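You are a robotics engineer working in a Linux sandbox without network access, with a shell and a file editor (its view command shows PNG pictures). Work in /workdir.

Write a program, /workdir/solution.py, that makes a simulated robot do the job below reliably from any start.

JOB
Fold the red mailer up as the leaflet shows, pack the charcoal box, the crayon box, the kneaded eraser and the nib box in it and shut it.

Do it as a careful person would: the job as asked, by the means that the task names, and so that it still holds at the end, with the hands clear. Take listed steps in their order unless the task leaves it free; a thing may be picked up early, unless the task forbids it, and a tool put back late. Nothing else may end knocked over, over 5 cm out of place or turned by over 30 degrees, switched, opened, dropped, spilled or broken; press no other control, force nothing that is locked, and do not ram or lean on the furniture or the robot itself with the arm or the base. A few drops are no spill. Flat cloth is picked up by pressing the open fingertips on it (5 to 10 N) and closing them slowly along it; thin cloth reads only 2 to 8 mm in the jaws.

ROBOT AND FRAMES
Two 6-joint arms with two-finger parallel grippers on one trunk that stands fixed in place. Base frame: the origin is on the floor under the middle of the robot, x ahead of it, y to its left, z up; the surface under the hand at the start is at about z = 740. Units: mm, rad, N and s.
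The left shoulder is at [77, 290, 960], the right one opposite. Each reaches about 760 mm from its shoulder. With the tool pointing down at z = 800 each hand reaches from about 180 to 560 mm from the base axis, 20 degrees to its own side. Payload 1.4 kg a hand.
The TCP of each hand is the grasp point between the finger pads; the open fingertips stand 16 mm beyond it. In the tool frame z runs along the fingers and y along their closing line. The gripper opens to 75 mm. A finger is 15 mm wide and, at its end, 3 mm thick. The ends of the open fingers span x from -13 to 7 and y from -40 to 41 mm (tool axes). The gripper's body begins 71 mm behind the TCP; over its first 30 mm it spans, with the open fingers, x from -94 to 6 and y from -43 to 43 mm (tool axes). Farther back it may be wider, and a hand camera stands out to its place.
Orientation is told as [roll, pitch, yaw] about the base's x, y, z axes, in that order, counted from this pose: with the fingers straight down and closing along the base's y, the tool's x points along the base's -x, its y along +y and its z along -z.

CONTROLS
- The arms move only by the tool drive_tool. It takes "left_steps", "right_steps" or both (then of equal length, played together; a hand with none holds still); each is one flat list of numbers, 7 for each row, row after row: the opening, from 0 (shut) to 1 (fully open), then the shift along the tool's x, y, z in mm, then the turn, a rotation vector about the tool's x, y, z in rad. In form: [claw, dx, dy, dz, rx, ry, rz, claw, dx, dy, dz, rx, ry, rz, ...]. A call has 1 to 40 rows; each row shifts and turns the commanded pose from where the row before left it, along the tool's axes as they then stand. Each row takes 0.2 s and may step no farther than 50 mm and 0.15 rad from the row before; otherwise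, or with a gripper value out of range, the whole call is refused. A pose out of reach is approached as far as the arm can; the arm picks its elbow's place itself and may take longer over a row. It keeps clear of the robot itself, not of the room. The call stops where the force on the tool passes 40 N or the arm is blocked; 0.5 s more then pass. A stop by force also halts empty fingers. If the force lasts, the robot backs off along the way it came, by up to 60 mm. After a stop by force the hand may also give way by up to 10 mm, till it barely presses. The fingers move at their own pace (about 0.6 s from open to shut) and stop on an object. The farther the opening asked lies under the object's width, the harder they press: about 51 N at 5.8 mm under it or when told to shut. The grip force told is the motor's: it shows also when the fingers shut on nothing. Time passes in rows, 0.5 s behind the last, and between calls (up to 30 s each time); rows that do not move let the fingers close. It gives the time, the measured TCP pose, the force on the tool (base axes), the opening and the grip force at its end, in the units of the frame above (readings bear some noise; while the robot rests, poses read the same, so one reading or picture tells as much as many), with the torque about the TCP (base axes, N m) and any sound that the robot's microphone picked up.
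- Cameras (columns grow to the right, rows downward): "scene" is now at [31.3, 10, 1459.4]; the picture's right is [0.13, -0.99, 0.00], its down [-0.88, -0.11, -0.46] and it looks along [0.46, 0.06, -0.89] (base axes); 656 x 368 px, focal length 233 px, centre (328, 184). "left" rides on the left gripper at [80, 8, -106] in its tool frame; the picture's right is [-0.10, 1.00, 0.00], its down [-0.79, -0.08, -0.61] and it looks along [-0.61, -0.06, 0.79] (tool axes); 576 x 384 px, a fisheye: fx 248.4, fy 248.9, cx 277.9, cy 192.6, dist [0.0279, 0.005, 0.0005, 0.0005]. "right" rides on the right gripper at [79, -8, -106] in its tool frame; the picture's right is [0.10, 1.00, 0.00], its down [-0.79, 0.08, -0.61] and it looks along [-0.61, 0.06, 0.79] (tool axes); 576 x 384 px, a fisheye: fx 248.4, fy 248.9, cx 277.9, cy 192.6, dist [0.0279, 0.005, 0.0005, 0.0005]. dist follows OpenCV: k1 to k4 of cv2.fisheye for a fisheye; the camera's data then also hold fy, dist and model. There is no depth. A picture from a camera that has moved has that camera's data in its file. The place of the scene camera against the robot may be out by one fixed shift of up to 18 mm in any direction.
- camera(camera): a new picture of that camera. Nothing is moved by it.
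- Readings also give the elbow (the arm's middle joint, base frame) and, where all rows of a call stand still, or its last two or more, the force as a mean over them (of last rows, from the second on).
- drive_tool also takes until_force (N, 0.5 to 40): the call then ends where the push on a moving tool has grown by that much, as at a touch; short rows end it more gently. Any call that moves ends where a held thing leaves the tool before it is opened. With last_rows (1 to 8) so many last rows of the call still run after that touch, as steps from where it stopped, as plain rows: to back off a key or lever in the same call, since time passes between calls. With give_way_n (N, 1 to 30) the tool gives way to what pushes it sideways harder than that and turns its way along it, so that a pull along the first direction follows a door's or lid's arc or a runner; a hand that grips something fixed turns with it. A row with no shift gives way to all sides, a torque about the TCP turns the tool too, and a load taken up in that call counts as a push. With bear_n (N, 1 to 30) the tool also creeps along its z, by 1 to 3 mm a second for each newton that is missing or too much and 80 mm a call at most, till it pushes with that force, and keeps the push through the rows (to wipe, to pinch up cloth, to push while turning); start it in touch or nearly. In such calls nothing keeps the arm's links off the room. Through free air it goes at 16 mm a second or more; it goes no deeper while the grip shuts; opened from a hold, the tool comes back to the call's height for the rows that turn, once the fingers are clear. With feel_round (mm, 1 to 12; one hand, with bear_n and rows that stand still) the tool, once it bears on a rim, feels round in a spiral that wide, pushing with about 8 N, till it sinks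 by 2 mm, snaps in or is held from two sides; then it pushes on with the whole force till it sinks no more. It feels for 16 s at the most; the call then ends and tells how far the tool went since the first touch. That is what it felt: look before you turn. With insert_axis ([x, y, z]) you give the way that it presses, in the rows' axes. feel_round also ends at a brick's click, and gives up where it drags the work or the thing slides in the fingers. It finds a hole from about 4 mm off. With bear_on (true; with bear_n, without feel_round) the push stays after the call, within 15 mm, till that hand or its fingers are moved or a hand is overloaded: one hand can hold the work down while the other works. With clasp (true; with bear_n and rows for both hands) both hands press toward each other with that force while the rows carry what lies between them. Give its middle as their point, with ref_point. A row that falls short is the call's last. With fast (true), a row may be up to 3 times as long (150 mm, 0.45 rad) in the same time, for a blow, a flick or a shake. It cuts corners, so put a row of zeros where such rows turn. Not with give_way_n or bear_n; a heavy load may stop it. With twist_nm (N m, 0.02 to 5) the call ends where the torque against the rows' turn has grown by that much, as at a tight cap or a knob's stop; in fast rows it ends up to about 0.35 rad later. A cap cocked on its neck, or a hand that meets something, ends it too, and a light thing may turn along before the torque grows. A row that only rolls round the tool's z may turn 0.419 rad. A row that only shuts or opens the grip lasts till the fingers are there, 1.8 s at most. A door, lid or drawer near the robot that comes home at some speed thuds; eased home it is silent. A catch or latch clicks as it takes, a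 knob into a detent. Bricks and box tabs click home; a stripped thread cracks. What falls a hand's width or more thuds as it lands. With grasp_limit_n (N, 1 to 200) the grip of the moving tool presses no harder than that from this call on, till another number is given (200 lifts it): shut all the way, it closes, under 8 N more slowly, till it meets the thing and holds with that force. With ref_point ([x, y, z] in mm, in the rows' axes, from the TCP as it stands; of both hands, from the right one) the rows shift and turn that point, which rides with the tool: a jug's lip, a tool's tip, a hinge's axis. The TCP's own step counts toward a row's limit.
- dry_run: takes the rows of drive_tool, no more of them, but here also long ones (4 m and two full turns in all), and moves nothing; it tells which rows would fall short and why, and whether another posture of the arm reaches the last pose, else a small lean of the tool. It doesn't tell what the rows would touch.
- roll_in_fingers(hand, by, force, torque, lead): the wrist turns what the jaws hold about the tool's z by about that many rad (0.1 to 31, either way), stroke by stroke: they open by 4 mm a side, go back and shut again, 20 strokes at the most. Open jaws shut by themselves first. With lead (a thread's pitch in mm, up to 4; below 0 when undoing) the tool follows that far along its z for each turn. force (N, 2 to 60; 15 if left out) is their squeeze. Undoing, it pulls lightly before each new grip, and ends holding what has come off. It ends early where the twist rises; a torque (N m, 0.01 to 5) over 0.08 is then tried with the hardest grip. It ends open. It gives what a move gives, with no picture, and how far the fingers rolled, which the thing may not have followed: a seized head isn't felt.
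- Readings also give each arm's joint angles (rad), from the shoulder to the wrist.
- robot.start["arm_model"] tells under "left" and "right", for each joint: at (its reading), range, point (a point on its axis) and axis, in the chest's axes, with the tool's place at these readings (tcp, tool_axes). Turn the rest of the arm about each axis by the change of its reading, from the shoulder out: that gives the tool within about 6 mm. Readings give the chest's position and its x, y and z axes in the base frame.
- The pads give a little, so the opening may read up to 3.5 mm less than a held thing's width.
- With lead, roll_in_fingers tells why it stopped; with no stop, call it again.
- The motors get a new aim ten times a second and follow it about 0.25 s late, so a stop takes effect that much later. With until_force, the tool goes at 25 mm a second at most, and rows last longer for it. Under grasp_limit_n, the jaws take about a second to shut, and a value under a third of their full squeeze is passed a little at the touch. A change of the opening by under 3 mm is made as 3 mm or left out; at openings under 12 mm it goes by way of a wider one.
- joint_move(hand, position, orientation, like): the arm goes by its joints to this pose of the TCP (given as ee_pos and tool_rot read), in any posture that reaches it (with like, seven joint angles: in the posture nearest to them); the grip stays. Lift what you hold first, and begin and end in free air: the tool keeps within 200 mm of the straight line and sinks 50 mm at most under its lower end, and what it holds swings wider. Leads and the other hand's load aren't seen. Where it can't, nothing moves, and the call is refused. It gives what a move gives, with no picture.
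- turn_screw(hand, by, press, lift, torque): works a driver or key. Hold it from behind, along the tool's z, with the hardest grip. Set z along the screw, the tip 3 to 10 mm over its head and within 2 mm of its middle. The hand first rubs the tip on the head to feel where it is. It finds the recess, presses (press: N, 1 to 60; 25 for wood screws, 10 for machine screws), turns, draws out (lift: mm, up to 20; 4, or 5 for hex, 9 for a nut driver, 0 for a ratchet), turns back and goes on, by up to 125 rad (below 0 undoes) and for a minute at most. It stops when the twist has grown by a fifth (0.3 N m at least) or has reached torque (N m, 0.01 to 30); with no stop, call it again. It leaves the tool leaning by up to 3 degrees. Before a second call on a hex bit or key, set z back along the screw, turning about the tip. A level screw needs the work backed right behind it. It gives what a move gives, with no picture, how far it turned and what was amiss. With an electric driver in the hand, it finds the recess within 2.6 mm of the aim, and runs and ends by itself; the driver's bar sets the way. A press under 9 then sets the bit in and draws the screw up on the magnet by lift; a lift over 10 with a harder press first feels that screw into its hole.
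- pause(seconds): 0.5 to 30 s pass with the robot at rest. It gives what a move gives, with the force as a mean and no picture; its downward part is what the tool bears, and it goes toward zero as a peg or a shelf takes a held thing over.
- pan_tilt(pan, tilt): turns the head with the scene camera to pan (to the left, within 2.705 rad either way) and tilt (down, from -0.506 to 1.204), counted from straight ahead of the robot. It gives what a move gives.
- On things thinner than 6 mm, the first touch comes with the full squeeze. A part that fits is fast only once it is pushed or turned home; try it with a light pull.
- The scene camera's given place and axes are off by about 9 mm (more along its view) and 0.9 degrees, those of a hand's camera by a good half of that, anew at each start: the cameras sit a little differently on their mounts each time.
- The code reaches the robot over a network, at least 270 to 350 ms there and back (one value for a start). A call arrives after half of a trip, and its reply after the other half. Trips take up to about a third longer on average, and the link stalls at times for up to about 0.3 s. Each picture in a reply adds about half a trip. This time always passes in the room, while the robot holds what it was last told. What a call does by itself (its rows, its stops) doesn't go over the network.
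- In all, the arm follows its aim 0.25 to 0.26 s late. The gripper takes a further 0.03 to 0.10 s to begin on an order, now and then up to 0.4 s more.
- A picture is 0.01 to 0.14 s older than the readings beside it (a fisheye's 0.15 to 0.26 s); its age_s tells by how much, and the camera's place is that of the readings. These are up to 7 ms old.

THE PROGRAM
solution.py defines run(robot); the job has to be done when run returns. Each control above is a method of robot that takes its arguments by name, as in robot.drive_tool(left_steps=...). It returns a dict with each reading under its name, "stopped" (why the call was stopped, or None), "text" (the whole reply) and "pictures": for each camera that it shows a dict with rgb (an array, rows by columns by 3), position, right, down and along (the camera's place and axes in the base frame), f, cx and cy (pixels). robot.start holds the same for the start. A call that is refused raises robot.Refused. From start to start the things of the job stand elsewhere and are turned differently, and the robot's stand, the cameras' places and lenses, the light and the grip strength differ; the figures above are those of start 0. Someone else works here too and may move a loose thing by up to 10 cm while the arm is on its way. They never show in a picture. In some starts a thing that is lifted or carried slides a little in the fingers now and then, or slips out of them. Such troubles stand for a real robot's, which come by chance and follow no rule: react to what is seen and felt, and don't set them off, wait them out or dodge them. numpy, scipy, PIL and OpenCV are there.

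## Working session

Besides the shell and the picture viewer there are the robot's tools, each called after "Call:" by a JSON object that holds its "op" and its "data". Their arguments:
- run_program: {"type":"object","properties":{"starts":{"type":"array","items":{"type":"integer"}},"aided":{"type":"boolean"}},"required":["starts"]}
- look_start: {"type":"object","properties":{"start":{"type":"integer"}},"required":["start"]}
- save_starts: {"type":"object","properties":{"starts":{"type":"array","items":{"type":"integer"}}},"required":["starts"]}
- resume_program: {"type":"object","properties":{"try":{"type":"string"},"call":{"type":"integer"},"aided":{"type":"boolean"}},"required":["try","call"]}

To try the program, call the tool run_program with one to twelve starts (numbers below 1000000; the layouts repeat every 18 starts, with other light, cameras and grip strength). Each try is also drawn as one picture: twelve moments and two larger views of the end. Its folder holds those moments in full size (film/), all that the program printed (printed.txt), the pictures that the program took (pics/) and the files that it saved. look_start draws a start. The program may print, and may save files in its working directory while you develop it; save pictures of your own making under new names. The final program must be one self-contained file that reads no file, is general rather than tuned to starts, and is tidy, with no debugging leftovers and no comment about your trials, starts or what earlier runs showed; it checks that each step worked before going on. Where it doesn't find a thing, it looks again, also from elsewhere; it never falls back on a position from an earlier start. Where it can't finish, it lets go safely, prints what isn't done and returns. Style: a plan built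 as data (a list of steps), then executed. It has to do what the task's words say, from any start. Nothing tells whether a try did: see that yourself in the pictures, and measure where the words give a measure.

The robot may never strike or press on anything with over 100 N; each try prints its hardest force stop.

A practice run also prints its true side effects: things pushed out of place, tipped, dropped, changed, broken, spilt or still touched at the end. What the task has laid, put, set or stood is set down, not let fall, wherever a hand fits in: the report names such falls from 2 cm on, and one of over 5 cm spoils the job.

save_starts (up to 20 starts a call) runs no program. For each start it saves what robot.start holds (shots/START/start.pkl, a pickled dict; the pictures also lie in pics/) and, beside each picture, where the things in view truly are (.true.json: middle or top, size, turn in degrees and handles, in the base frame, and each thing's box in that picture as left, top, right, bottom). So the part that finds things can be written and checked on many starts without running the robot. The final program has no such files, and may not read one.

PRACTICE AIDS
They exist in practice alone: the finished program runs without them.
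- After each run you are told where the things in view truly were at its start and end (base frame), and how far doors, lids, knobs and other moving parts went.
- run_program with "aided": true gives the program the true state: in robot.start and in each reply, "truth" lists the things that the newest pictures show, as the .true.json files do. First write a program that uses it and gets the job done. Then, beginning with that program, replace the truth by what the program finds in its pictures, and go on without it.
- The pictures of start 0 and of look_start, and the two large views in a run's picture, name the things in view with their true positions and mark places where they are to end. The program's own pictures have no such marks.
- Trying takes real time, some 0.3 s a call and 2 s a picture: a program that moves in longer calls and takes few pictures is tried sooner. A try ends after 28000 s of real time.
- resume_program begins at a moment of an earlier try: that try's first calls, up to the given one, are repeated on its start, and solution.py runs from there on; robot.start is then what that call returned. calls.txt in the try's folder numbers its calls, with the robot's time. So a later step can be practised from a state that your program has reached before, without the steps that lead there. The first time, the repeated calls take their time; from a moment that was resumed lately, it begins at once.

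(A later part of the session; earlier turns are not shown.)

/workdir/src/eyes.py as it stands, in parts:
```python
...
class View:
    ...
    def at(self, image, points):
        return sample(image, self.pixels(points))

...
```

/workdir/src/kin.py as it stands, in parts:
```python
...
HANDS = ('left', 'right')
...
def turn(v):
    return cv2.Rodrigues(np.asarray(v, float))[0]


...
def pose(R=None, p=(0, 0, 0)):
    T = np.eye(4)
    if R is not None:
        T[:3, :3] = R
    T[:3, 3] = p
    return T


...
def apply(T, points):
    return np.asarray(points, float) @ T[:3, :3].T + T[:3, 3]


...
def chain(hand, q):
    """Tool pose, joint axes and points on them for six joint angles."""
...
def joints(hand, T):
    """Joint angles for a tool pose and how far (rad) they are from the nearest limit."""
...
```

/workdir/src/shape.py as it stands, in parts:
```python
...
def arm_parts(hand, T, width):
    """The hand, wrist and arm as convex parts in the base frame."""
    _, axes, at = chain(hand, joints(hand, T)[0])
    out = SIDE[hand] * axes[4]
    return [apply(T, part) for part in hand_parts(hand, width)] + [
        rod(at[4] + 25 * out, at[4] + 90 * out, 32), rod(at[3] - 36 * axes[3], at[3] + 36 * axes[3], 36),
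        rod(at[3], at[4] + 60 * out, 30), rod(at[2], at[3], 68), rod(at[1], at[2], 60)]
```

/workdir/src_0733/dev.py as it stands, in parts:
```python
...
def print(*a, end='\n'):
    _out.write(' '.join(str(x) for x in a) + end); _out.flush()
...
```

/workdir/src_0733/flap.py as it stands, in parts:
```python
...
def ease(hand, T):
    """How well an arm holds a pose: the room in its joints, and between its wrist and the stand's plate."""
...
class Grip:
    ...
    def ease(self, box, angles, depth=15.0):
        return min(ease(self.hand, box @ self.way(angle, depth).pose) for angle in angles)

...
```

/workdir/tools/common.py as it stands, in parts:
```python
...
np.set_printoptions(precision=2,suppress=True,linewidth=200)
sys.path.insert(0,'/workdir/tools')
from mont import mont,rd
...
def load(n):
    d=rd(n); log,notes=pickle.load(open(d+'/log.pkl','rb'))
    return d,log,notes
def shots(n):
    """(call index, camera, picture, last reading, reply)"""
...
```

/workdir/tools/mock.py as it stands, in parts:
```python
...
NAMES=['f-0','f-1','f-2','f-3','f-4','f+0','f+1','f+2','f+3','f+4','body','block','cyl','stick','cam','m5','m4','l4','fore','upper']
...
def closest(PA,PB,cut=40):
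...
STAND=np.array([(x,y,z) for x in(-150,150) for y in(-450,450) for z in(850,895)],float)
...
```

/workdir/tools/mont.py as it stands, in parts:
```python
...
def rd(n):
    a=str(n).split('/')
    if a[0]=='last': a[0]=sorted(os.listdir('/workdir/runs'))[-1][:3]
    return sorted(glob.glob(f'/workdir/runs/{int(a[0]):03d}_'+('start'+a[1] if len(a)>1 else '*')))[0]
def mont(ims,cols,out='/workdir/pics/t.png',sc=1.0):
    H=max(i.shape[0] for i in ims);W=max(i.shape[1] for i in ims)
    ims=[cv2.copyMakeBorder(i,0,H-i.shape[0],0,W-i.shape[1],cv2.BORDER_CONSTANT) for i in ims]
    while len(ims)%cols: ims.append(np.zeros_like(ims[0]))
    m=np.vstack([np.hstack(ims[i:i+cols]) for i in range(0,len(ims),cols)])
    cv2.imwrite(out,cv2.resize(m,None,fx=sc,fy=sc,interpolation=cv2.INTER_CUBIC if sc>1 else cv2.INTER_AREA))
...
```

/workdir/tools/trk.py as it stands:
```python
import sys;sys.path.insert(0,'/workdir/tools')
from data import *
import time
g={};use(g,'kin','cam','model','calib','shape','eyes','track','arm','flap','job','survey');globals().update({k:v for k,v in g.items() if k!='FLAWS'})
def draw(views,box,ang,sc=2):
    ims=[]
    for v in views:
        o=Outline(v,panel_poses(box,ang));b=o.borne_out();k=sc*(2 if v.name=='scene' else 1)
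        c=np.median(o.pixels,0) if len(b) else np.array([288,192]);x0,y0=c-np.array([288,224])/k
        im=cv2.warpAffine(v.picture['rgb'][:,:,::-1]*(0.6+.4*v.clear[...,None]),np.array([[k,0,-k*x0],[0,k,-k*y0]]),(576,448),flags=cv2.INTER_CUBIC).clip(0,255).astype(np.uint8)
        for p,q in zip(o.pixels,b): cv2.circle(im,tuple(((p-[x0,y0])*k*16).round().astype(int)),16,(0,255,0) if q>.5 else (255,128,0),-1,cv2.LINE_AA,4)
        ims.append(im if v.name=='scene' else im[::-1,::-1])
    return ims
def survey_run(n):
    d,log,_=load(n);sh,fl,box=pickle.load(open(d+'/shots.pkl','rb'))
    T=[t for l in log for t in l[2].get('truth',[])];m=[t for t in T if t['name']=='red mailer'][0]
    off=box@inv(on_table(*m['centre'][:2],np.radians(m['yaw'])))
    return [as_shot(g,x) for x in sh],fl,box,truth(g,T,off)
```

```bash
cd /workdir && cat > out.sh <<'EOF'
#!/bin/bash
# out.sh [start [run]]
cd /workdir/runs; r=${2:-$(ls | tail -1 | cut -c1-3)}
if [ -z "$1" ]; then for d in ${r}_*; do echo "##### $d"; grep -v '^ *[0-9]* TEXT \[.sound' $d/out.txt | tail -${N:-8} | cut -c1-${W:-200}; done; else cut -c1-${W:-200} ${r}_start$1/out.txt; fi
EOF
```

```text
(no output)
```

Call:
{"op": "run_program", "data": {"starts": [1,11,8,3], "aided": true}}

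```text
start 1: the program ran to its end; ended at 355 s after 134 calls; force stops 0; side effects: none; picture: runs/076_start1/film.png
truly, at the start (base frame, mm): red mailer middle [377.0, 3.0, 741.0], turned -87.0 degrees; charcoal box middle [542.0, 316.0, 748.0], turned -117.0 degrees; red mailer inside top [381.0, 3.0, 743.0], turned -87.0 degrees; crayon box middle [357.0, -305.0, 748.0], turned -44.0 degrees; kneaded eraser middle [378.0, 283.0, 748.0], turned 107.0 degrees; nib box middle [585.0, -254.0, 748.0], turned 97.0 degrees; red mailer right front ear middle [306.0, -118.0, 741.0], turned to -0.0 degrees (shut 90.0, open 0.0); red mailer left front ear middle [295.0, 117.0, 741.0], turned to -0.0 degrees (shut 90.0, open 0.0); red mailer left wall top middle [370.0, 158.0, 741.0], turned to -0.0 degrees (shut 90.0, open 0.0); red mailer left inner wall middle [368.0, 187.0, 741.0], turned to 0.0 degrees (shut 90.0, open 0.0); red mailer left outer wall middle [371.0, 128.0, 741.0], turned to -0.0 degrees (shut 90.0, open 0.0); red mailer right outer wall middle [383.0, -122.0, 741.0], turned to -0.0 degrees (shut 90.0, open 0.0); red mailer right wall top middle [384.0, -152.0, 741.0], turned to -0.0 degrees (shut 90.0, open 0.0); red mailer right inner wall middle [386.0, -180.0, 741.0], turned to 0.0 degrees (shut 90.0, open 0.0); red mailer front wall middle [299.0, -1.0, 741.0], turned to 0.0 degrees (shut 90.0, open 0.0); red mailer left back ear middle [448.0, 124.0, 741.0], turned to 0.0 degrees (shut 90.0, open 0.0)
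truly, at the end (base frame, mm): red mailer middle [377.0, 3.0, 741.0], turned -87.0 degrees; charcoal box middle [542.0, 316.0, 748.0], turned -117.0 degrees; red mailer inside top [381.0, 3.0, 743.0], turned -87.0 degrees; crayon box middle [357.0, -305.0, 748.0], turned -44.0 degrees; kneaded eraser middle [378.0, 283.0, 748.0], turned 107.0 degrees; nib box middle [585.0, -254.0, 748.0], turned 97.0 degrees; red mailer left inner wall middle [368.0, 187.0, 741.0], turned to 0.0 degrees (shut 90.0, open 0.0); red mailer right inner wall middle [386.0, -180.0, 741.0], turned to 0.0 degrees (shut 90.0, open 0.0); red mailer left wall top middle [370.0, 158.0, 741.0], turned to -0.0 degrees (shut 90.0, open 0.0); red mailer right wall top middle [384.0, -152.0, 741.0], turned to -0.0 degrees (shut 90.0, open 0.0); red mailer left outer wall middle [371.0, 128.0, 741.0], turned to -0.0 degrees (shut 90.0, open 0.0); red mailer left front ear middle [295.0, 117.0, 741.0], turned to -0.0 degrees (shut 90.0, open 0.0); red mailer right front ear middle [306.0, -118.0, 741.0], turned to -0.0 degrees (shut 90.0, open 0.0); red mailer right outer wall middle [383.0, -122.0, 741.0], turned to -0.0 degrees (shut 90.0, open 0.0); red mailer left back ear middle [448.0, 124.0, 741.0], turned to 0.0 degrees (shut 90.0, open 0.0); red mailer right back ear middle [459.0, -110.0, 741.0], turned to 0.0 degrees (shut 90.0, open 0.0)
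truly, parts that move: red mailer right front ear turns from 90 (shut) to 0 (open) degrees: -0 at the start, -0 to -0 on the way, -0 at the end; red mailer left front ear turns from 90 (shut) to 0 (open) degrees: -0 at the start, -0 to -0 on the way, -0 at the end; red mailer left wall top turns from 90 (shut) to 0 (open) degrees: -0 at the start, -0 to -0 on the way, -0 at the end; red mailer left inner wall turns from 90 (shut) to 0 (open) degrees: 0 at the start, 0 to 0 on the way, 0 at the end; red mailer left outer wall turns from 90 (shut) to 0 (open) degrees: -0 at the start, -0 to -0 on the way, -0 at the end; red mailer right outer wall turns from 90 (shut) to 0 (open) degrees: -0 at the start, -0 to -0 on the way, -0 at the end; red mailer right wall top turns from 90 (shut) to 0 (open) degrees: -0 at the start, -0 to -0 on the way, -0 at the end; red mailer right inner wall turns from 90 (shut) to 0 (open) degrees: 0 at the start, 0 to 0 on the way, 0 at the end

start 11: the program ran to its end; ended at 663 s after 215 calls; force stops 0; side effects: none; picture: runs/076_start11/film.png
truly, at the start (base frame, mm): red mailer middle [428.0, -80.0, 741.0], turned -77.0 degrees; charcoal box middle [513.0, 135.0, 748.0], turned 9.0 degrees; red mailer inside top [432.0, -79.0, 743.0], turned -77.0 degrees; crayon box middle [339.0, -297.0, 748.0], turned 67.0 degrees; kneaded eraser middle [397.0, 182.0, 748.0], turned 20.0 degrees; nib box middle [619.0, -235.0, 748.0], turned -18.0 degrees; bent leg middle [359.0, -733.0, 751.0], turned -95.0 degrees; red mailer right front ear middle [379.0, -211.0, 741.0], turned to -0.0 degrees (shut 90.0, open 0.0); straight arm middle [489.0, -671.0, 747.0], turned -84.0 degrees; red mailer right inner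 wall middle [469.0, -259.0, 741.0], turned to 0.0 degrees (shut 90.0, open 0.0); red mailer right wall top middle [462.0, -231.0, 741.0], turned to -0.0 degrees (shut 90.0, open 0.0); red mailer left inner wall middle [387.0, 99.0, 741.0], turned to 0.0 degrees (shut 90.0, open 0.0); red mailer right outer wall middle [456.0, -202.0, 741.0], turned to -0.0 degrees (shut 90.0, open 0.0); red mailer left wall top middle [394.0, 71.0, 741.0], turned to -0.0 degrees (shut 90.0, open 0.0)
truly, at the end (base frame, mm): red mailer middle [488.0, -116.0, 741.0], turned 9.0 degrees; charcoal box middle [596.0, 225.0, 748.0], turned 0.0 degrees; red mailer inside top [488.0, -112.0, 743.0], turned 9.0 degrees; crayon box middle [373.0, -380.0, 748.0], turned -1.0 degrees; kneaded eraser middle [395.0, 303.0, 748.0], turned 0.0 degrees; nib box middle [617.0, -296.0, 748.0], turned 30.0 degrees; red mailer left front ear middle [384.0, -208.0, 750.0], turned to -0.1 degrees (shut 90.0, open 0.0); red mailer left wall top middle [335.0, -139.0, 742.0], turned to -0.1 degrees (shut 90.0, open 0.0); red mailer left inner wall middle [307.0, -144.0, 742.0], turned to -0.1 degrees (shut 90.0, open 0.0); red mailer left outer wall middle [365.0, -135.0, 742.0], turned to 0.2 degrees (shut 90.0, open 0.0); red mailer front wall middle [500.0, -191.0, 751.0], turned to 20.4 degrees (shut 90.0, open 0.0); red mailer left lid wing middle [371.0, -52.0, 813.0], turned to -6.7 degrees (shut 90.0, open 0.0); red mailer tuck flap middle [478.0, -47.0, 879.0], turned to -45.5 degrees (shut 90.0, open 0.0); red mailer left back ear middle [361.0, -60.0, 753.0], turned to -0.1 degrees (shut 90.0, open 0.0); red mailer lid middle [476.0, -37.0, 811.0], turned to 86.1 degrees (shut 90.0, open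 0.0); red mailer back wall middle [477.0, -41.0, 754.0], turned to 26.8 degrees (shut 90.0, open 0.0)
truly, parts that move: red mailer right front ear turns from 90 (shut) to 0 (open) degrees: -0 at the start, -0 to 0.1 on the way, 0.1 at the end; red mailer right inner wall turns from 90 (shut) to 0 (open) degrees: 0 at the start, 0 to 0 on the way, 0 at the end; red mailer right wall top turns from 90 (shut) to 0 (open) degrees: -0 at the start, -0.3 to -0 on the way, -0.3 at the end; red mailer left inner wall turns from 90 (shut) to 0 (open) degrees: 0 at the start, -0.1 to 0 on the way, -0.1 at the end; red mailer right outer wall turns from 90 (shut) to 0 (open) degrees: -0 at the start, -0 to 0.8 on the way, 0.8 at the end; red mailer left wall top turns from 90 (shut) to 0 (open) degrees: -0 at the start, -0.1 to -0 on the way, -0.1 at the end; red mailer front wall turns from 90 (shut) to 0 (open) degrees: 0 at the start, 0 to 47.7 on the way, 20.4 at the end; red mailer right back ear turns from 90 (shut) to 0 (open) degrees: 0 at the start, 0 to 0.1 on the way, 0 at the end

start 8: the program ran to its end; ended at 472 s after 129 calls; force stops 3, the hardest at 41 N; side effects: none; picture: runs/076_start8/film.png
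truly, at the start (base frame, mm): red mailer middle [409.0, 67.0, 741.0], turned 111.0 degrees; charcoal box middle [368.0, 353.0, 748.0], turned 37.0 degrees; red mailer inside top [405.0, 65.0, 743.0], turned 111.0 degrees; crayon box middle [407.0, -269.0, 748.0], turned 60.0 degrees; kneaded eraser middle [481.0, 293.0, 748.0], turned 76.0 degrees; nib box middle [485.0, -312.0, 748.0], turned -100.0 degrees; red mailer left lid wing middle [302.0, -88.0, 741.0], turned to 0.0 degrees (shut 90.0, open 0.0); red mailer right inner wall middle [343.0, 239.0, 741.0], turned to 0.0 degrees (shut 90.0, open 0.0); red mailer right wall top middle [353.0, 211.0, 741.0], turned to 0.0 degrees (shut 90.0, open 0.0); red mailer right outer wall middle [364.0, 184.0, 741.0], turned to -0.0 degrees (shut 90.0, open 0.0); red mailer left back ear middle [379.0, -70.0, 741.0], turned to 0.0 degrees (shut 90.0, open 0.0); red mailer right back ear middle [295.0, 149.0, 741.0], turned to 0.0 degrees (shut 90.0, open 0.0); red mailer right front ear middle [438.0, 204.0, 741.0], turned to -0.0 degrees (shut 90.0, open 0.0); red mailer lid middle [264.0, 12.0, 741.0], turned to -0.0 degrees (shut 90.0, open 0.0); red mailer left outer wall middle [453.0, -50.0, 741.0], turned to -0.0 degrees (shut 90.0, open 0.0); red mailer left wall top middle [464.0, -78.0, 741.0], turned to -0.0 degrees (shut 90.0, open 0.0)
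truly, at the end (base frame, mm): red mailer middle [232.0, -244.0, 742.0], turned -21.0 degrees; charcoal box middle [368.0, 353.0, 748.0], turned 37.0 degrees; red mailer inside top [233.0, -240.0, 743.0], turned -21.0 degrees; crayon box middle [390.0, -386.0, 748.0], turned 5.0 degrees; kneaded eraser middle [481.0, 293.0, 748.0], turned 76.0 degrees; nib box middle [471.0, -365.0, 748.0], turned -10.0 degrees; red mailer right outer wall middle [348.0, -289.0, 742.0], turned to -0.0 degrees (shut 90.0, open 0.0); red mailer right wall top middle [376.0, -300.0, 742.0], turned to 0.1 degrees (shut 90.0, open 0.0); red mailer right inner wall middle [403.0, -310.0, 742.0], turned to 0.0 degrees (shut 90.0, open 0.0); red mailer right front ear middle [313.0, -358.0, 742.0], turned to 0.0 degrees (shut 90.0, open 0.0); red mailer right back ear middle [369.0, -215.0, 742.0], turned to -0.0 degrees (shut 90.0, open 0.0); red mailer front wall middle [204.0, -316.0, 742.0], turned to 0.1 degrees (shut 90.0, open 0.0); red mailer back wall middle [260.0, -171.0, 742.0], turned to -0.0 degrees (shut 90.0, open 0.0); red mailer right lid wing middle [387.0, -137.0, 742.0], turned to 0.1 degrees (shut 90.0, open 0.0); red mailer lid middle [287.0, -100.0, 742.0], turned to -0.0 degrees (shut 90.0, open 0.0); red mailer left outer wall middle [115.0, -199.0, 741.0], turned to -1.1 degrees (shut 90.0, open 0.0)
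truly, parts that move: red mailer left lid wing turns from 90 (shut) to 0 (open) degrees: 0 at the start, 0 to 0.1 on the way, 0.1 at the end; red mailer right inner wall turns from 90 (shut) to 0 (open) degrees: 0 at the start, 0 to 0 on the way, 0 at the end; red mailer right wall top turns from 90 (shut) to 0 (open) degrees: 0 at the start, 0 to 0.1 on the way, 0.1 at the end; red mailer right outer wall turns from 90 (shut) to 0 (open) degrees: -0 at the start, -0 to 0.1 on the way, -0 at the end; red mailer left back ear turns from 90 (shut) to 0 (open) degrees: 0 at the start, 0 to 0.2 on the way, 0.2 at the end; red mailer right back ear turns from 90 (shut) to 0 (open) degrees: 0 at the start, 0 to 0.1 on the way, -0 at the end; red mailer right front ear turns from 90 (shut) to 0 (open) degrees: -0 at the start, -0 to 0.1 on the way, 0 at the end; red mailer lid turns from 90 (shut) to 0 (open) degrees: -0 at the start, -0 to -0 on the way, -0 at the end

start 3: the program ran to its end; ended at 338 s after 137 calls; force stops 0; side effects: none; picture: runs/076_start3/film.png
truly, at the start (base frame, mm): red mailer middle [354.0, -79.0, 741.0], turned -129.0 degrees; charcoal box middle [334.0, 308.0, 748.0], turned 150.0 degrees; red mailer inside top [358.0, -82.0, 743.0], turned -129.0 degrees; crayon box middle [348.0, -361.0, 748.0], turned 146.0 degrees; kneaded eraser middle [543.0, 112.0, 748.0], turned -139.0 degrees; nib box middle [482.0, -359.0, 748.0], turned 24.0 degrees; red mailer right back ear middle [341.0, -219.0, 741.0], turned to 0.0 degrees (shut 90.0, open 0.0); red mailer right wall top middle [258.0, -200.0, 741.0], turned to -0.0 degrees (shut 90.0, open 0.0); red mailer right outer wall middle [277.0, -177.0,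 741.0], turned to -0.0 degrees (shut 90.0, open 0.0); red mailer right inner wall middle [240.0, -223.0, 741.0], turned to -0.0 degrees (shut 90.0, open 0.0); red mailer right lid wing middle [410.0, -259.0, 741.0], turned to 0.0 degrees (shut 90.0, open 0.0); red mailer right front ear middle [221.0, -123.0, 741.0], turned to -0.0 degrees (shut 90.0, open 0.0); red mailer back wall middle [416.0, -128.0, 741.0], turned to -0.0 degrees (shut 90.0, open 0.0); red mailer lid middle [475.0, -175.0, 741.0], turned to -0.0 degrees (shut 90.0, open 0.0); red mailer front wall middle [294.0, -31.0, 741.0], turned to 0.0 degrees (shut 90.0, open 0.0); red mailer left front ear middle [368.0, 60.0, 741.0], turned to -0.0 degrees (shut 90.0, open 0.0)
truly, at the end (base frame, mm): red mailer middle [354.0, -79.0, 741.0], turned -129.0 degrees; charcoal box middle [334.0, 308.0, 748.0], turned 150.0 degrees; red mailer inside top [358.0, -82.0, 743.0], turned -129.0 degrees; crayon box middle [375.0, -383.0, 748.0], turned -180.0 degrees; kneaded eraser middle [543.0, 112.0, 748.0], turned -139.0 degrees; nib box middle [482.0, -359.0, 748.0], turned 24.0 degrees; red mailer right lid wing middle [410.0, -259.0, 741.0], turned to 0.0 degrees (shut 90.0, open 0.0); red mailer right back ear middle [341.0, -219.0, 741.0], turned to 0.0 degrees (shut 90.0, open 0.0); red mailer right inner wall middle [240.0, -223.0, 741.0], turned to -0.0 degrees (shut 90.0, open 0.0); red mailer right wall top middle [258.0, -200.0, 741.0], turned to -0.0 degrees (shut 90.0, open 0.0); red mailer right outer wall middle [277.0, -177.0, 741.0], turned to -0.0 degrees (shut 90.0, open 0.0); red mailer lid middle [475.0, -175.0, 741.0], turned to -0.0 degrees (shut 90.0, open 0.0); red mailer back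 wall middle [416.0, -128.0, 741.0], turned to -0.0 degrees (shut 90.0, open 0.0); red mailer tuck flap middle [532.0, -221.0, 741.0], turned to -0.0 degrees (shut 90.0, open 0.0); red mailer right front ear middle [221.0, -123.0, 741.0], turned to -0.0 degrees (shut 90.0, open 0.0); red mailer left front ear middle [368.0, 60.0, 741.0], turned to -0.0 degrees (shut 90.0, open 0.0)
truly, parts that move: red mailer right back ear turns from 90 (shut) to 0 (open) degrees: 0 at the start, 0 to 0 on the way, 0 at the end; red mailer right wall top turns from 90 (shut) to 0 (open) degrees: -0 at the start, -0 to -0 on the way, -0 at the end; red mailer right outer wall turns from 90 (shut) to 0 (open) degrees: -0 at the start, -0 to -0 on the way, -0 at the end; red mailer right inner wall turns from 90 (shut) to 0 (open) degrees: -0 at the start, -0 to -0 on the way, -0 at the end; red mailer right lid wing turns from 90 (shut) to 0 (open) degrees: 0 at the start, 0 to 0 on the way, 0 at the end; red mailer right front ear turns from 90 (shut) to 0 (open) degrees: -0 at the start, -0 to -0 on the way, -0 at the end; red mailer back wall turns from 90 (shut) to 0 (open) degrees: -0 at the start, -0 to -0 on the way, -0 at the end; red mailer lid turns from 90 (shut) to 0 (open) degrees: -0 at the start, -0 to -0 on the way, -0 at the end
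```

```bash
cd /workdir; ./out.sh
```

```text
##### 076_start1
    ~~~~^^^^^^^^^^^^^^^^^^^^^^
  File "solution.py", line 1600, in pick
    raise Trouble('the %s is not where it was' % name)
<run_path>.Trouble: the kneaded eraser is not where it was

 130 look q 0.91 moved [0 0 0] {'front': 1} | true [0 0 0]  
FAILED make room
cpu 57
##### 076_start11
== 185 raise the back wall t=489
 191 164 l off [ -5 -23   8] F [  0   0 -12] w 0.0 | true [2 1 0]  {'wing L': -16, 'back': 59, 'lid': 142, 'tuck': -75}
 198 look q 0.64 moved [1 0 0] {'back': 64, 'tuck': 97, 'back ear L': -17, 'wing L': -14, 'back ear R': 104, 'outer R': -1, 'wing R': -8} ERR lid -82 ERR back ear L -16 ERR tuck +139 ERR wing L -6 | t
== 198 raise the back wall t=558
 204 164 l off [ -5 -22   6] F [  0   0 -11] w 0.0 | true [1 0 0]  {'wing L': -14, 'lid': 141, 'tuck': -79, 'wing R': -14}
 211 look q 0.69 moved [  0 -11   2] {'back': 59, 'lid': 12, 'tuck': 77, 'back ear L': -15, 'outer L': 3, 'front ear R': 68, 'back ear R': 95, 'wing R': 9} ERR lid -74 ERR back ear L -15 ERR back +31 
FAILED raise the back wall
cpu 119
##### 076_start3
    ~~~~^^^^^^^^^^^^^^^^^^^^^^
  File "solution.py", line 1600, in pick
    raise Trouble('the %s is not where it was' % name)
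<run_path>.Trouble: the kneaded eraser is not where it was

 133 look q 0.90 moved [0 0 0] {'front': 1} | true [-1  0  0]  
FAILED make room
cpu 37
##### 076_start8
 122 TEXT ['stops so far: 5, the hardest at 41 N']
 125 look q 0.42 moved [0 0 0] {'front': 0} | true [-227  277 -132]  
FAILED slide the mailer round
 126 TEXT ['stops so far: 5, the hardest at 41 N']
 127 TEXT ['stops so far: 5, the hardest at 41 N']
 128 TEXT ['stops so far: 5, the hardest at 41 N']
 129 TEXT ['stops so far: 5, the hardest at 41 N']
cpu 153
```

```bash
cd /workdir && ls -ld --time-style=full-iso runs/076*/out.txt | cut -c30-; for s in 1 3 8 11; do echo "#### $s"; ./out.sh $s | grep -v '^  File\|^    [~a-z.]*[~(^]\|^    raise\|Traceback\|run_path\|^$' | head -$((s==11?48:s==8?26:s==3?18:10)); done
```

```text
 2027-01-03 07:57:03.419208927 +0000 runs/076_start1/out.txt
 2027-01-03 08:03:41.859293494 +0000 runs/076_start11/out.txt
 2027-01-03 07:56:37.211070112 +0000 runs/076_start3/out.txt
 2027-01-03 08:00:22.132196488 +0000 runs/076_start8/out.txt
#### 1
== 0 find the mailer and measure the arms t=0
    28 [0.2 2.8 2.9 5.  4.1 1.5 2.  1.5 1.9 1.7 2.4 1.5 1.6 1.9 3.4 2.6 2.5 4.8 2.4 2.9 3.  2.3 2.  2.4 2.7 3.9 1.8 0.2] [380.26503164   6.25938335  -1.51137655] 728.0
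== 58 find the things to pack t=137
    seek kneaded eraser ['scene'] 1.55 [378.   286.     1.88]
    seek nib box ['scene'] 0.99 [ 591.   -246.      1.68]
    seek charcoal box ['scene'] 1.23 [541.   319.    -2.02]
    seek crayon box ['scene'] 1.12 [ 362.  -298.    -0.8]
== 58 make room t=137
    seek kneaded eraser ['scene'] 1.55 [378.   286.     1.88]
    seek nib box ['scene'] 0.99 [ 591.   -246.      1.68]
#### 3
== 0 find the mailer and measure the arms t=0
    28 [0.7 4.  2.1 4.2 3.3 3.1 2.5 1.3 3.6 2.  2.8 3.4 1.  1.9 3.3 2.9 2.4 2.4 2.3 3.  2.9 2.2 2.8 4.9 3.3 1.8 1.7 0.5] [353.72699516 -76.46772612  -2.24047375] 648.0
== 58 find the things to pack t=141
    seek kneaded eraser ['scene'] 1.29 [542.   114.    -2.41]
    seek nib box ['scene'] 0.9 [ 481.   -356.      0.38]
    seek charcoal box ['scene'] 1.12 [331.   309.     2.62]
    seek crayon box ['scene'] 0.97 [ 346.   -351.     -0.59]
== 58 make room t=141
    seek kneaded eraser ['scene'] 1.29 [542.   114.    -2.41]
    seek crayon box ['scene'] 0.97 [ 346.   -351.     -0.59]
    seek crayon box ['right'] 1.49 [ 348.   -356.      2.55]
  70 look q 0.90 moved [0 0 0]  | true [0 0 0]  
    seek crayon box ['scene', 'left', 'right'] 1.4 [ 375.73 -377.      3.14]
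== 70 make room t=175
    seek kneaded eraser ['scene', 'left', 'right'] 1.31 [540.   113.    -2.44]
    seek kneaded eraser ['left'] 0.53 [542.   114.    -2.37]
make room: the kneaded eraser is not where it was
  79 look q 0.91 moved [1 0 0] {'front': 1} | true [-1  0  0]  
#### 8
== 0 find the mailer and measure the arms t=0
    28 [0.1 3.9 4.5 3.4 1.1 6.5 3.3 3.  3.2 1.6 2.9 2.5 3.5 2.  2.5 2.8 4.8 2.5 1.4 1.5 2.3 0.8 2.3 2.6 4.1 3.7 3.6 0. ] [398.38501733  60.20524371   1.92969881] 620.0
== 58 find the things to pack t=136
    seek kneaded eraser ['scene'] 0.71 [473.   285.     1.33]
    seek nib box ['scene'] 0.79 [ 473.   -317.     -1.68]
    seek charcoal box ['scene'] 1.0 [360.   345.     0.63]
    seek crayon box ['scene'] 0.89 [ 397.   -273.      1.12]
== 58 make room t=136
    seek crayon box ['scene'] 0.89 [ 397.   -273.      1.12]
    seek crayon box ['right'] 1.82 [ 395.   -271.      1.05]
  70 look q 0.89 moved [0 0 0]  | true [0 0 0]  
    seek crayon box ['scene', 'left', 'right'] 1.4 [ 379.   -380.     -0.03]
== 70 slide the mailer round t=169
  72 TEXT ["right hand out of reach, approached as far as the arm can: row 35 (row 35: the arm would meet the robot's body; short by 8.0 mm and 0.052 rad)"]
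slide the mailer round: a move was cut short: out of reach
    try: Job.move(s,*a,**k)
         ~~~~~~~~^^^^^^^^^^
  75 TEXT ["right hand out of reach, approached as far as the arm can: row 5 (row 5: the arm would meet the robot's body; short by 7.0 mm and 0.017 rad)"]
  80 look q 0.44 moved [0 0 0] {'front': 0} | true [-138   45  -68]  
== 80 slide the mailer round t=199
  82 TEXT ["right hand out of reach, approached as far as the arm can: row 30 (row 30: the arm would meet the robot's body; short by 7.0 mm and 0.035 rad)", 'stops so far: 1, the hardest at 40 N', 'st
slide the mailer round: a move was cut short: stopped in row 31 (left hand): the force on the tool passed its limit at 40 N (the readings are from after the stop); the commanded pose is now the measur
    try: Job.move(s,*a,**k)
         ~~~~~~~~^^^^^^^^^^
  83 TEXT ['stops so far: 1, the hardest at 40 N']
  84 TEXT ['stops so far: 1, the hardest at 40 N']
#### 11
== 0 find the mailer and measure the arms t=0
    28 [0.3 1.9 3.9 1.2 4.6 3.5 4.8 5.6 3.1 2.7 3.  2.4 2.5 3.2 2.6 3.1 1.9 2.2 3.2 3.7 3.5 3.4 2.9 7.1 2.6 2.1 2.7 0.3] [414.36109285 -82.07671906  -1.35060348] 728.0
== 58 find the things to pack t=142
    seek kneaded eraser ['scene'] 1.12 [383.   179.     0.35]
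    seek nib box ['scene'] 1.1 [ 602.   -236.     -0.35]
    seek charcoal box ['scene'] 0.72 [499.   131.     0.14]
    seek crayon box ['scene'] 1.17 [ 327.   -296.      1.19]
== 58 make room t=142
    seek kneaded eraser ['scene'] 1.12 [383.   179.     0.35]
    seek nib box ['scene'] 1.1 [ 602.   -236.     -0.35]
    seek charcoal box ['scene'] 0.72 [499.   131.     0.14]
    seek crayon box ['scene'] 1.17 [ 327.   -296.      1.19]
    seek kneaded eraser ['left'] 1.47 [383.   179.     0.35]
  70 look q 0.91 moved [ 0 -1  0]  | true [0 0 0]  
    seek kneaded eraser ['scene', 'left', 'right'] 1.5 [382. 300.   0.]
== 70 make room t=177
    seek nib box ['scene', 'left', 'right'] 1.1 [ 602.   -236.     -0.35]
    seek charcoal box ['scene', 'left', 'right'] 0.94 [499.   132.     0.14]
    seek crayon box ['scene', 'left', 'right'] 1.77 [ 326.   -295.      1.19]
    seek charcoal box ['left'] 1.19 [499.   132.     0.14]
  82 look q 0.91 moved [0 0 0]  | true [0 0 0]  
    seek charcoal box ['scene', 'left', 'right'] 0.6 [581.   220.    -0.03]
    seek charcoal box ['scene', 'left', 'right'] 1.04 [582. 221.   0.]
== 87 make room t=224
    seek nib box ['scene', 'left', 'right'] 1.09 [ 602.   -236.     -0.35]
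    seek crayon box ['scene', 'left', 'right'] 1.76 [ 326.   -295.      1.19]
    seek crayon box ['right'] 1.95 [ 326.   -297.      1.15]
  99 look q 0.91 moved [0 0 0]  | true [0 0 0]  
    seek crayon box ['scene', 'left', 'right'] 1.54 [ 359.   -380.     -0.03]
== 99 make room t=253
    seek nib box ['scene', 'left', 'right'] 1.08 [ 602.   -236.     -0.35]
    seek nib box ['right'] 1.32 [ 604.   -237.     -0.31]
 111 look q 0.91 moved [0 0 0]  | true [-1  0  0]  
    seek nib box ['scene', 'left', 'right'] 0.81 [ 602.   -299.      0.49]
== 111 slide the mailer round t=282
 118 look q 0.92 moved [-24  12 -33]  | true [0 0 0]  
== 118 slide the mailer round t=306
 124 look q 0.93 moved [-17   5 -11]  | true [0 0 0]  
== 124 slide the mailer round t=322
 130 look q 0.94 moved [-14   5  -4]  | true [1 0 0]  
== 130 lift the front wall's edge t=337
 134 pry r off [ 0 -3 -3] F [ -1   4 -20] w 49.6 | true [ 0 -1  0]  {'front': 6}
 140 look q 0.93 moved [0 0 0] {'front': 6} | true [0 1 0]  
== 140 lift the front wall's edge t=361
 144 pry r off [ 0 -4 -2] F [ -1   4 -20] w 50.5 | true [ 0 -1  0]  {'front': 48}
 150 look q 0.92 moved [0 1 0] {'front': 19} | true [0 0 0]  {'front': 21}
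== 150 lift the lid's edge t=387
 154 pry l off [ 0 -6 -2] F [  0  -3 -21] w 43.0 | true [0 3 0]  
```

```bash
cd /workdir && ./out.sh 11 | sed -n '48,60p'; cat > tools/pic.py <<'EOF'
# pic.py run/start cols scale calls...   (call numbers or a:b ranges; optional cams=..)
import sys;sys.path.insert(0,'/workdir/tools')
from common import *
sh=pickle.load(open(rd(sys.argv[1])+'/shots.pkl','rb'))[0];ims=[]
cams=[a for a in sys.argv[4:] if a[0].isalpha()]
for a in sys.argv[4:]:
    if a[0].isalpha(): continue
    if '/' in a: sh=pickle.load(open(rd(a)+'/shots.pkl','rb'))[0];continue
    lo,hi=map(int,a.split(':')) if ':' in a else (int(a),int(a))
    for n,s in sh:
        if lo<=n<=hi and (not cams or s['name'] in cams):
            im=cv2.imdecode(s['picture']['rgb'],1)[:,:,::-1]
            im=cv2.resize(im[96:264,202:454],(576,384),interpolation=cv2.INTER_CUBIC) if s['name']=='scene' else im[::-1,::-1].copy()
            cv2.putText(im,'%d %s'%(n,s['name']),(4,20),0,0.7,(0,255,255),2);ims.append(im)
mont(ims,int(sys.argv[2]),sc=float(sys.argv[3]));print(len(ims))
EOF
python tools/pic.py 76/11 3 0.75 135 145 155 176:179 184 76/3 72
```

```text
 154 pry l off [ 0 -6 -2] F [  0  -3 -21] w 43.0 | true [0 3 0]  
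 160 look q 0.92 moved [-1  3  0] {'tuck': 1} | true [1 0 0]  
== 160 lift the lid's edge t=412
 164 pry l off [-2  7 -2] F [ -1  -4 -21] w 43.2 | true [0 2 0]  {'tuck': 41}
 170 look q 0.92 moved [0 0 0] {'tuck': 16} | true [0 0 0]  {'tuck': 18}
== 170 raise the back wall t=437
 178 164 l off [ 0  7 29] F [  3 -12 -24] w 0.0 | true [ 0 -1  0]  {'wing L': -17, 'back': 53, 'lid': 143, 'tuck': -66, 'wing R': -18}
 185 look q 0.65 moved [-1 -4  1] {'back': 65, 'tuck': 102, 'back ear L': -18, 'top L': 3, 'inner L': 3, 'wing L': -17, 'back ear R': 107, 'outer R': -3} ERR lid -84 ERR back ear L -17 ERR tuck +137 E
== 185 raise the back wall t=489
 191 164 l off [ -5 -23   8] F [  0   0 -12] w 0.0 | true [2 1 0]  {'wing L': -16, 'back': 59, 'lid': 142, 'tuck': -75}
 198 look q 0.64 moved [1 0 0] {'back': 64, 'tuck': 97, 'back ear L': -17, 'wing L': -14, 'back ear R': 104, 'outer R': -1, 'wing R': -8} ERR lid -82 ERR back ear L -16 ERR tuck +139 ERR wing L -6 | t
== 198 raise the back wall t=558
 204 164 l off [ -5 -22   6] F [  0   0 -11] w 0.0 | true [1 0 0]  {'wing L': -14, 'lid': 141, 'tuck': -79, 'wing R': -14}
6
```

View /workdir/pics/t.png

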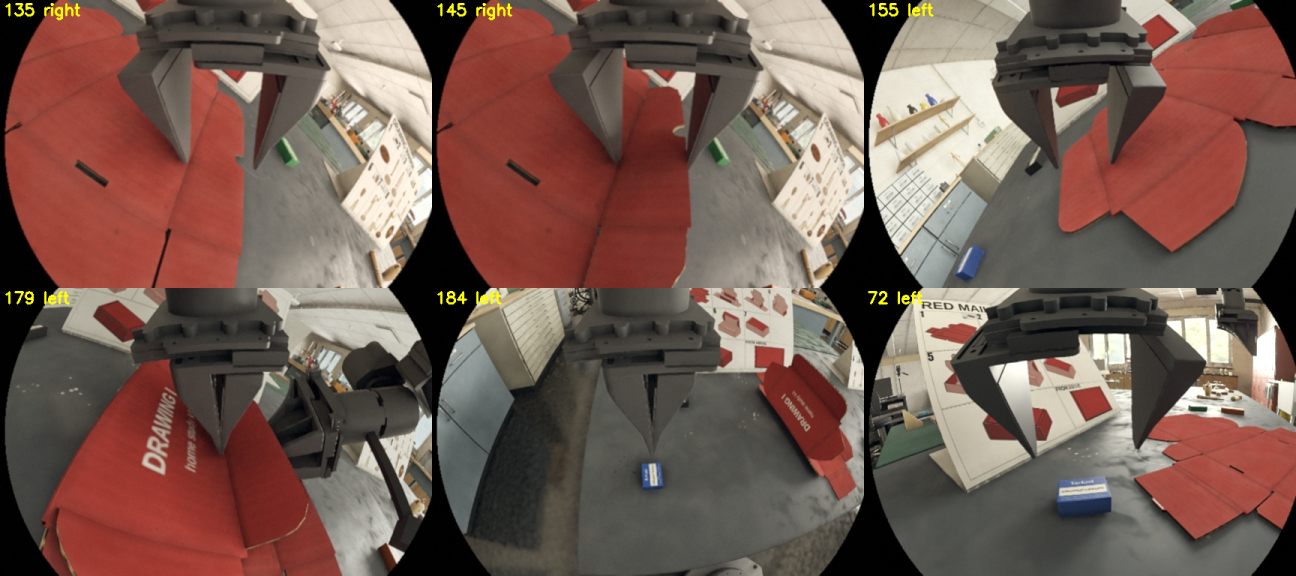

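```bash
cd /workdir && python - <<'EOF'
import sys;sys.path.insert(0,'/workdir/tools')
from trk import *
from mock import closest,STAND,NAMES as PN
for run,calls in (('76/8',range(71,77)),('76/11',range(112,127))):
    d,log,_=load(run);S=pickle.load(open(d+'/states.pkl','rb'))
    for c in calls:
        if log[c][0]!='drive_tool': continue
        r=log[c][2];print(run,c,len(log[c][1].get('left_steps',log[c][1].get('right_steps')))//7,end=' ')
        for h in HANDS:
            k=max(k for k in S if k<c);C=S and pickle.loads(S[k])['arms'][h]['command']
            for cc in range(k+1,c+1):
                for i,row in enumerate(np.reshape(log[cc][1].get(h+'_steps',[]),(-1,7))):
                    C=C@pose(turn(row[4:]),row[1:4])
                    if run=='76/8' and h=='right' and cc==c and ((c==72 and i>31) or (c==75 and 2<i<7)):
                        q=joints(h,C)[0];at=chain(h,q)[2];x=closest(arm_parts(h,C,0)[:-2],[STAND],99);print('\n   row',i+1,C[:3,3].round(),q.round(2),'wrist',at[3].round(),'cam',apply(C,(85,0,-120)).round(),round(x[0]),PN[x[1]],'ease %.2f'%ease(h,C),end='')
            print(h[0],np.round(r[h+'_ee_pos']),'lead',(C[:3,3]-r[h+'_ee_pos']).round(),'F',r[h+'_force'],end=' ')
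        print()
EOF
```

```text
76/8 71 16 l [292. 137. 777.] lead [-1.  3. -4.] F [-0.3, 0.4, 2.0] r [512. -14. 772.] lead [-3. -0. -9.] F [0.8, 1.4, 0.2] 
76/8 72 40 l [446.  24. 767.] lead [ 19. -21. -24.] F [-3.4, 2.0, 6.0] 
   row 33 [ 301. -242.  730.] [ 0.29  0.41  2.53 -0.03  1.76  0.43] wrist [ 283. -234.  974.] cam [ 189. -216.  821.] 23 cam ease 0.21
   row 34 [ 293. -241.  731.] [ 0.31  0.39  2.56 -0.02  1.79  0.51] wrist [ 275. -230.  975.] cam [ 182. -207.  821.] 18 cam ease 0.15
   row 35 [ 285. -239.  733.] [ 0.34  0.37  2.58 -0.01  1.82  0.59] wrist [ 268. -227.  977.] cam [ 175. -198.  822.] 15 cam ease 0.10
   row 36 [ 278. -236.  735.] [0.37 0.36 2.6  0.01 1.85 0.68] wrist [ 262. -221.  978.] cam [ 170. -188.  822.] 13 cam ease 0.07
   row 37 [ 271. -233.  736.] [0.4  0.34 2.61 0.04 1.88 0.77] wrist [ 257. -216.  980.] cam [ 166. -177.  822.] 11 cam ease 0.04
   row 38 [ 266. -229.  738.] [0.44 0.33 2.61 0.07 1.91 0.87] wrist [ 252. -210.  982.] cam [ 163. -166.  822.] 9 cam ease 0.03
   row 39 [ 260. -224.  740.] [0.48 0.32 2.62 0.1  1.93 0.98] wrist [ 248. -203.  984.] cam [ 160. -154.  822.] 8 cam ease 0.02
   row 40 [ 262. -214.  743.] [0.52 0.31 2.59 0.15 1.95 1.09] wrist [ 249. -192.  987.] cam [ 165. -138.  823.] 8 cam ease 0.03r [ 362. -225.  755.] lead [-100.   12.  -11.] F [5.0, 0.1, 6.4] 
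76/8 73 9 l [423.  35. 790.] lead [-3. -2. 18.] F [2.3, -1.7, 0.3] r [ 362. -225.  755.] lead [ 0. -0. -0.] F [3.9, -0.3, 7.5] 
76/8 74 12 l [349. 316. 906.] lead [ 0. -5. 11.] F [-1.5, -0.1, -1.0] r [ 362. -225.  755.] lead [ 0. -0. -0.] F [5.4, -0.4, 6.5] 
76/8 75 9 l [349. 316. 906.] lead [ 0. -5. 11.] F [-2.0, -0.3, -0.4] 
   row 4 [ 366. -222.  760.] [ 0.32  0.35  2.49 -0.18  1.83  0.52] wrist [ 287. -225.  991.] cam [ 235. -190.  820.] 64 cam ease 0.56
   row 5 [ 354. -223.  764.] [ 0.33  0.31  2.52 -0.14  1.83  0.52] wrist [ 280. -225.  997.] cam [ 224. -191.  826.] 52 cam ease 0.51
   row 6 [ 349. -222.  772.] [ 0.34  0.27  2.53 -0.1   1.84  0.53] wrist [ 276. -224. 1004.] cam [ 220. -189.  834.] 45 cam ease 0.45
   row 7 [ 345. -221.  779.] [ 0.35  0.22  2.54 -0.07  1.84  0.54] wrist [ 271. -223. 1012.] cam [ 216. -188.  842.] 40 cam ease 0.39r [ 352. -232.  756.] lead [-16.  14.  39.] F [5.8, -1.4, 3.0] 
76/8 76 13 l [349. 316. 906.] lead [ 0. -0.  0.] F [-1.8, -0.7, -0.6] r [ 329. -300.  894.] lead [24.  3. 22.] F [-2.9, -0.2, -0.7] 
76/11 112 16 l [556.  54. 775.] lead [ -4.  -1. -11.] F [0.9, 0.0, 2.5] r [ 356. -146.  774.] lead [-2. -2. -5.] F [0.1, -1.0, 0.8] 
76/11 113 40 l [363.  27. 761.] lead [-7. -5. -4.] F [1.3, -0.5, -0.3] r [ 573. -174.  764.] lead [ -7.  -5. -10.] F [-4.1, 0.8, 2.9] 
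76/11 114 6 l [365.  24. 826.] lead [ 0. -3.  7.] F [-0.9, 1.1, -1.3] r [ 571. -174.  825.] lead [ 6. -2. 12.] F [-1.3, -1.0, -2.5] 
76/11 115 16 l [352. 303. 919.] lead [2. 2. 4.] F [-0.4, -0.7, -0.6] r [ 352. -300.  917.] lead [-1. -3.  1.] F [2.1, -0.7, 0.5] 
76/11 119 12 l [515. 121. 774.] lead [-5.  1. -8.] F [0.9, 1.0, 1.4] r [ 493. -191.  777.] lead [-2. -1. -9.] F [-0.3, 0.1, 1.5] 
76/11 120 32 l [413. 102. 826.] lead [ 2. -4.  7.] F [-0.1, -0.2, -3.0] r [ 570. -174.  826.] lead [ 6. -2. 11.] F [-1.5, -0.3, -1.6] 
76/11 121 12 l [353. 304. 917.] lead [1. 1. 6.] F [-0.6, -0.1, -1.8] r [ 352. -303.  918.] lead [-2. -1.  1.] F [1.4, 1.2, 0.8] 
76/11 125 12 l [529. 116. 772.] lead [-6. -1. -7.] F [-0.5, 0.1, 1.1] r [ 360. -168.  774.] lead [-3. -2. -4.] F [0.6, 0.3, 1.7] 
76/11 126 26 l [502. 120. 825.] lead [ 2. -1.  9.] F [-0.9, 0.8, -1.7] r [ 394. -198.  825.] lead [6. 1. 7.] F [-0.1, 0.5, -2.3] 
```

```bash
cd /workdir && grep "\['left'\]\|\['right'\]" runs/076_start1/out.txt | head -3; grep look runs/028_start1/out.txt | head -4 | cut -c1-100; python - <<'EOF'
import sys;sys.path.insert(0,'/workdir/tools')
from common import *
d,log,_=load('76/8');print([l for l in log[72][2]['text'].split('\n') if not l.startswith(('left_','right_'))],log[72][2]['stopped'])
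EOF
python tools/pic.py 76/1 2 0.75 60 76/11 80:82
```

```text
    seek kneaded eraser ['left'] 0.11 [374.   295.     1.82]
    seek kneaded eraser ['left'] 0.11 [374.   295.     1.82]
    seek kneaded eraser ['left'] 0.12 [374.   294.     1.82]
  1 look  | box [ 0.  0. -0.] z 0.0 tilt 0 {}
 16 look  | box [-45. -10. -18.] z 1.0 tilt 0 {}
 19 look  | box [-7. -2. -4.] z 1.0 tilt 0 {}
 26 look  | box [-0.  5.  0.] z 0.0 tilt 0 {}
['time_s: 185.4', "right hand out of reach, approached as far as the arm can: row 35 (row 35: the arm would meet the robot's body; short by 8.0 mm and 0.052 rad)", "left joints allow a turn about the tool's z of: [2.443, -1.745]", "right joints allow a turn about the tool's z of: [1.571, 0.0]", 'chest position: [-0.1, 0.2, 960.0]', 'chest axes: [[1.0, 0.0, 0.0001], [0.0, 1.0, -0.0001], [-0.0001, 0.0001, 1.0]]', 'head pan, tilt: [-0.002, 1.051]'] None
4
```

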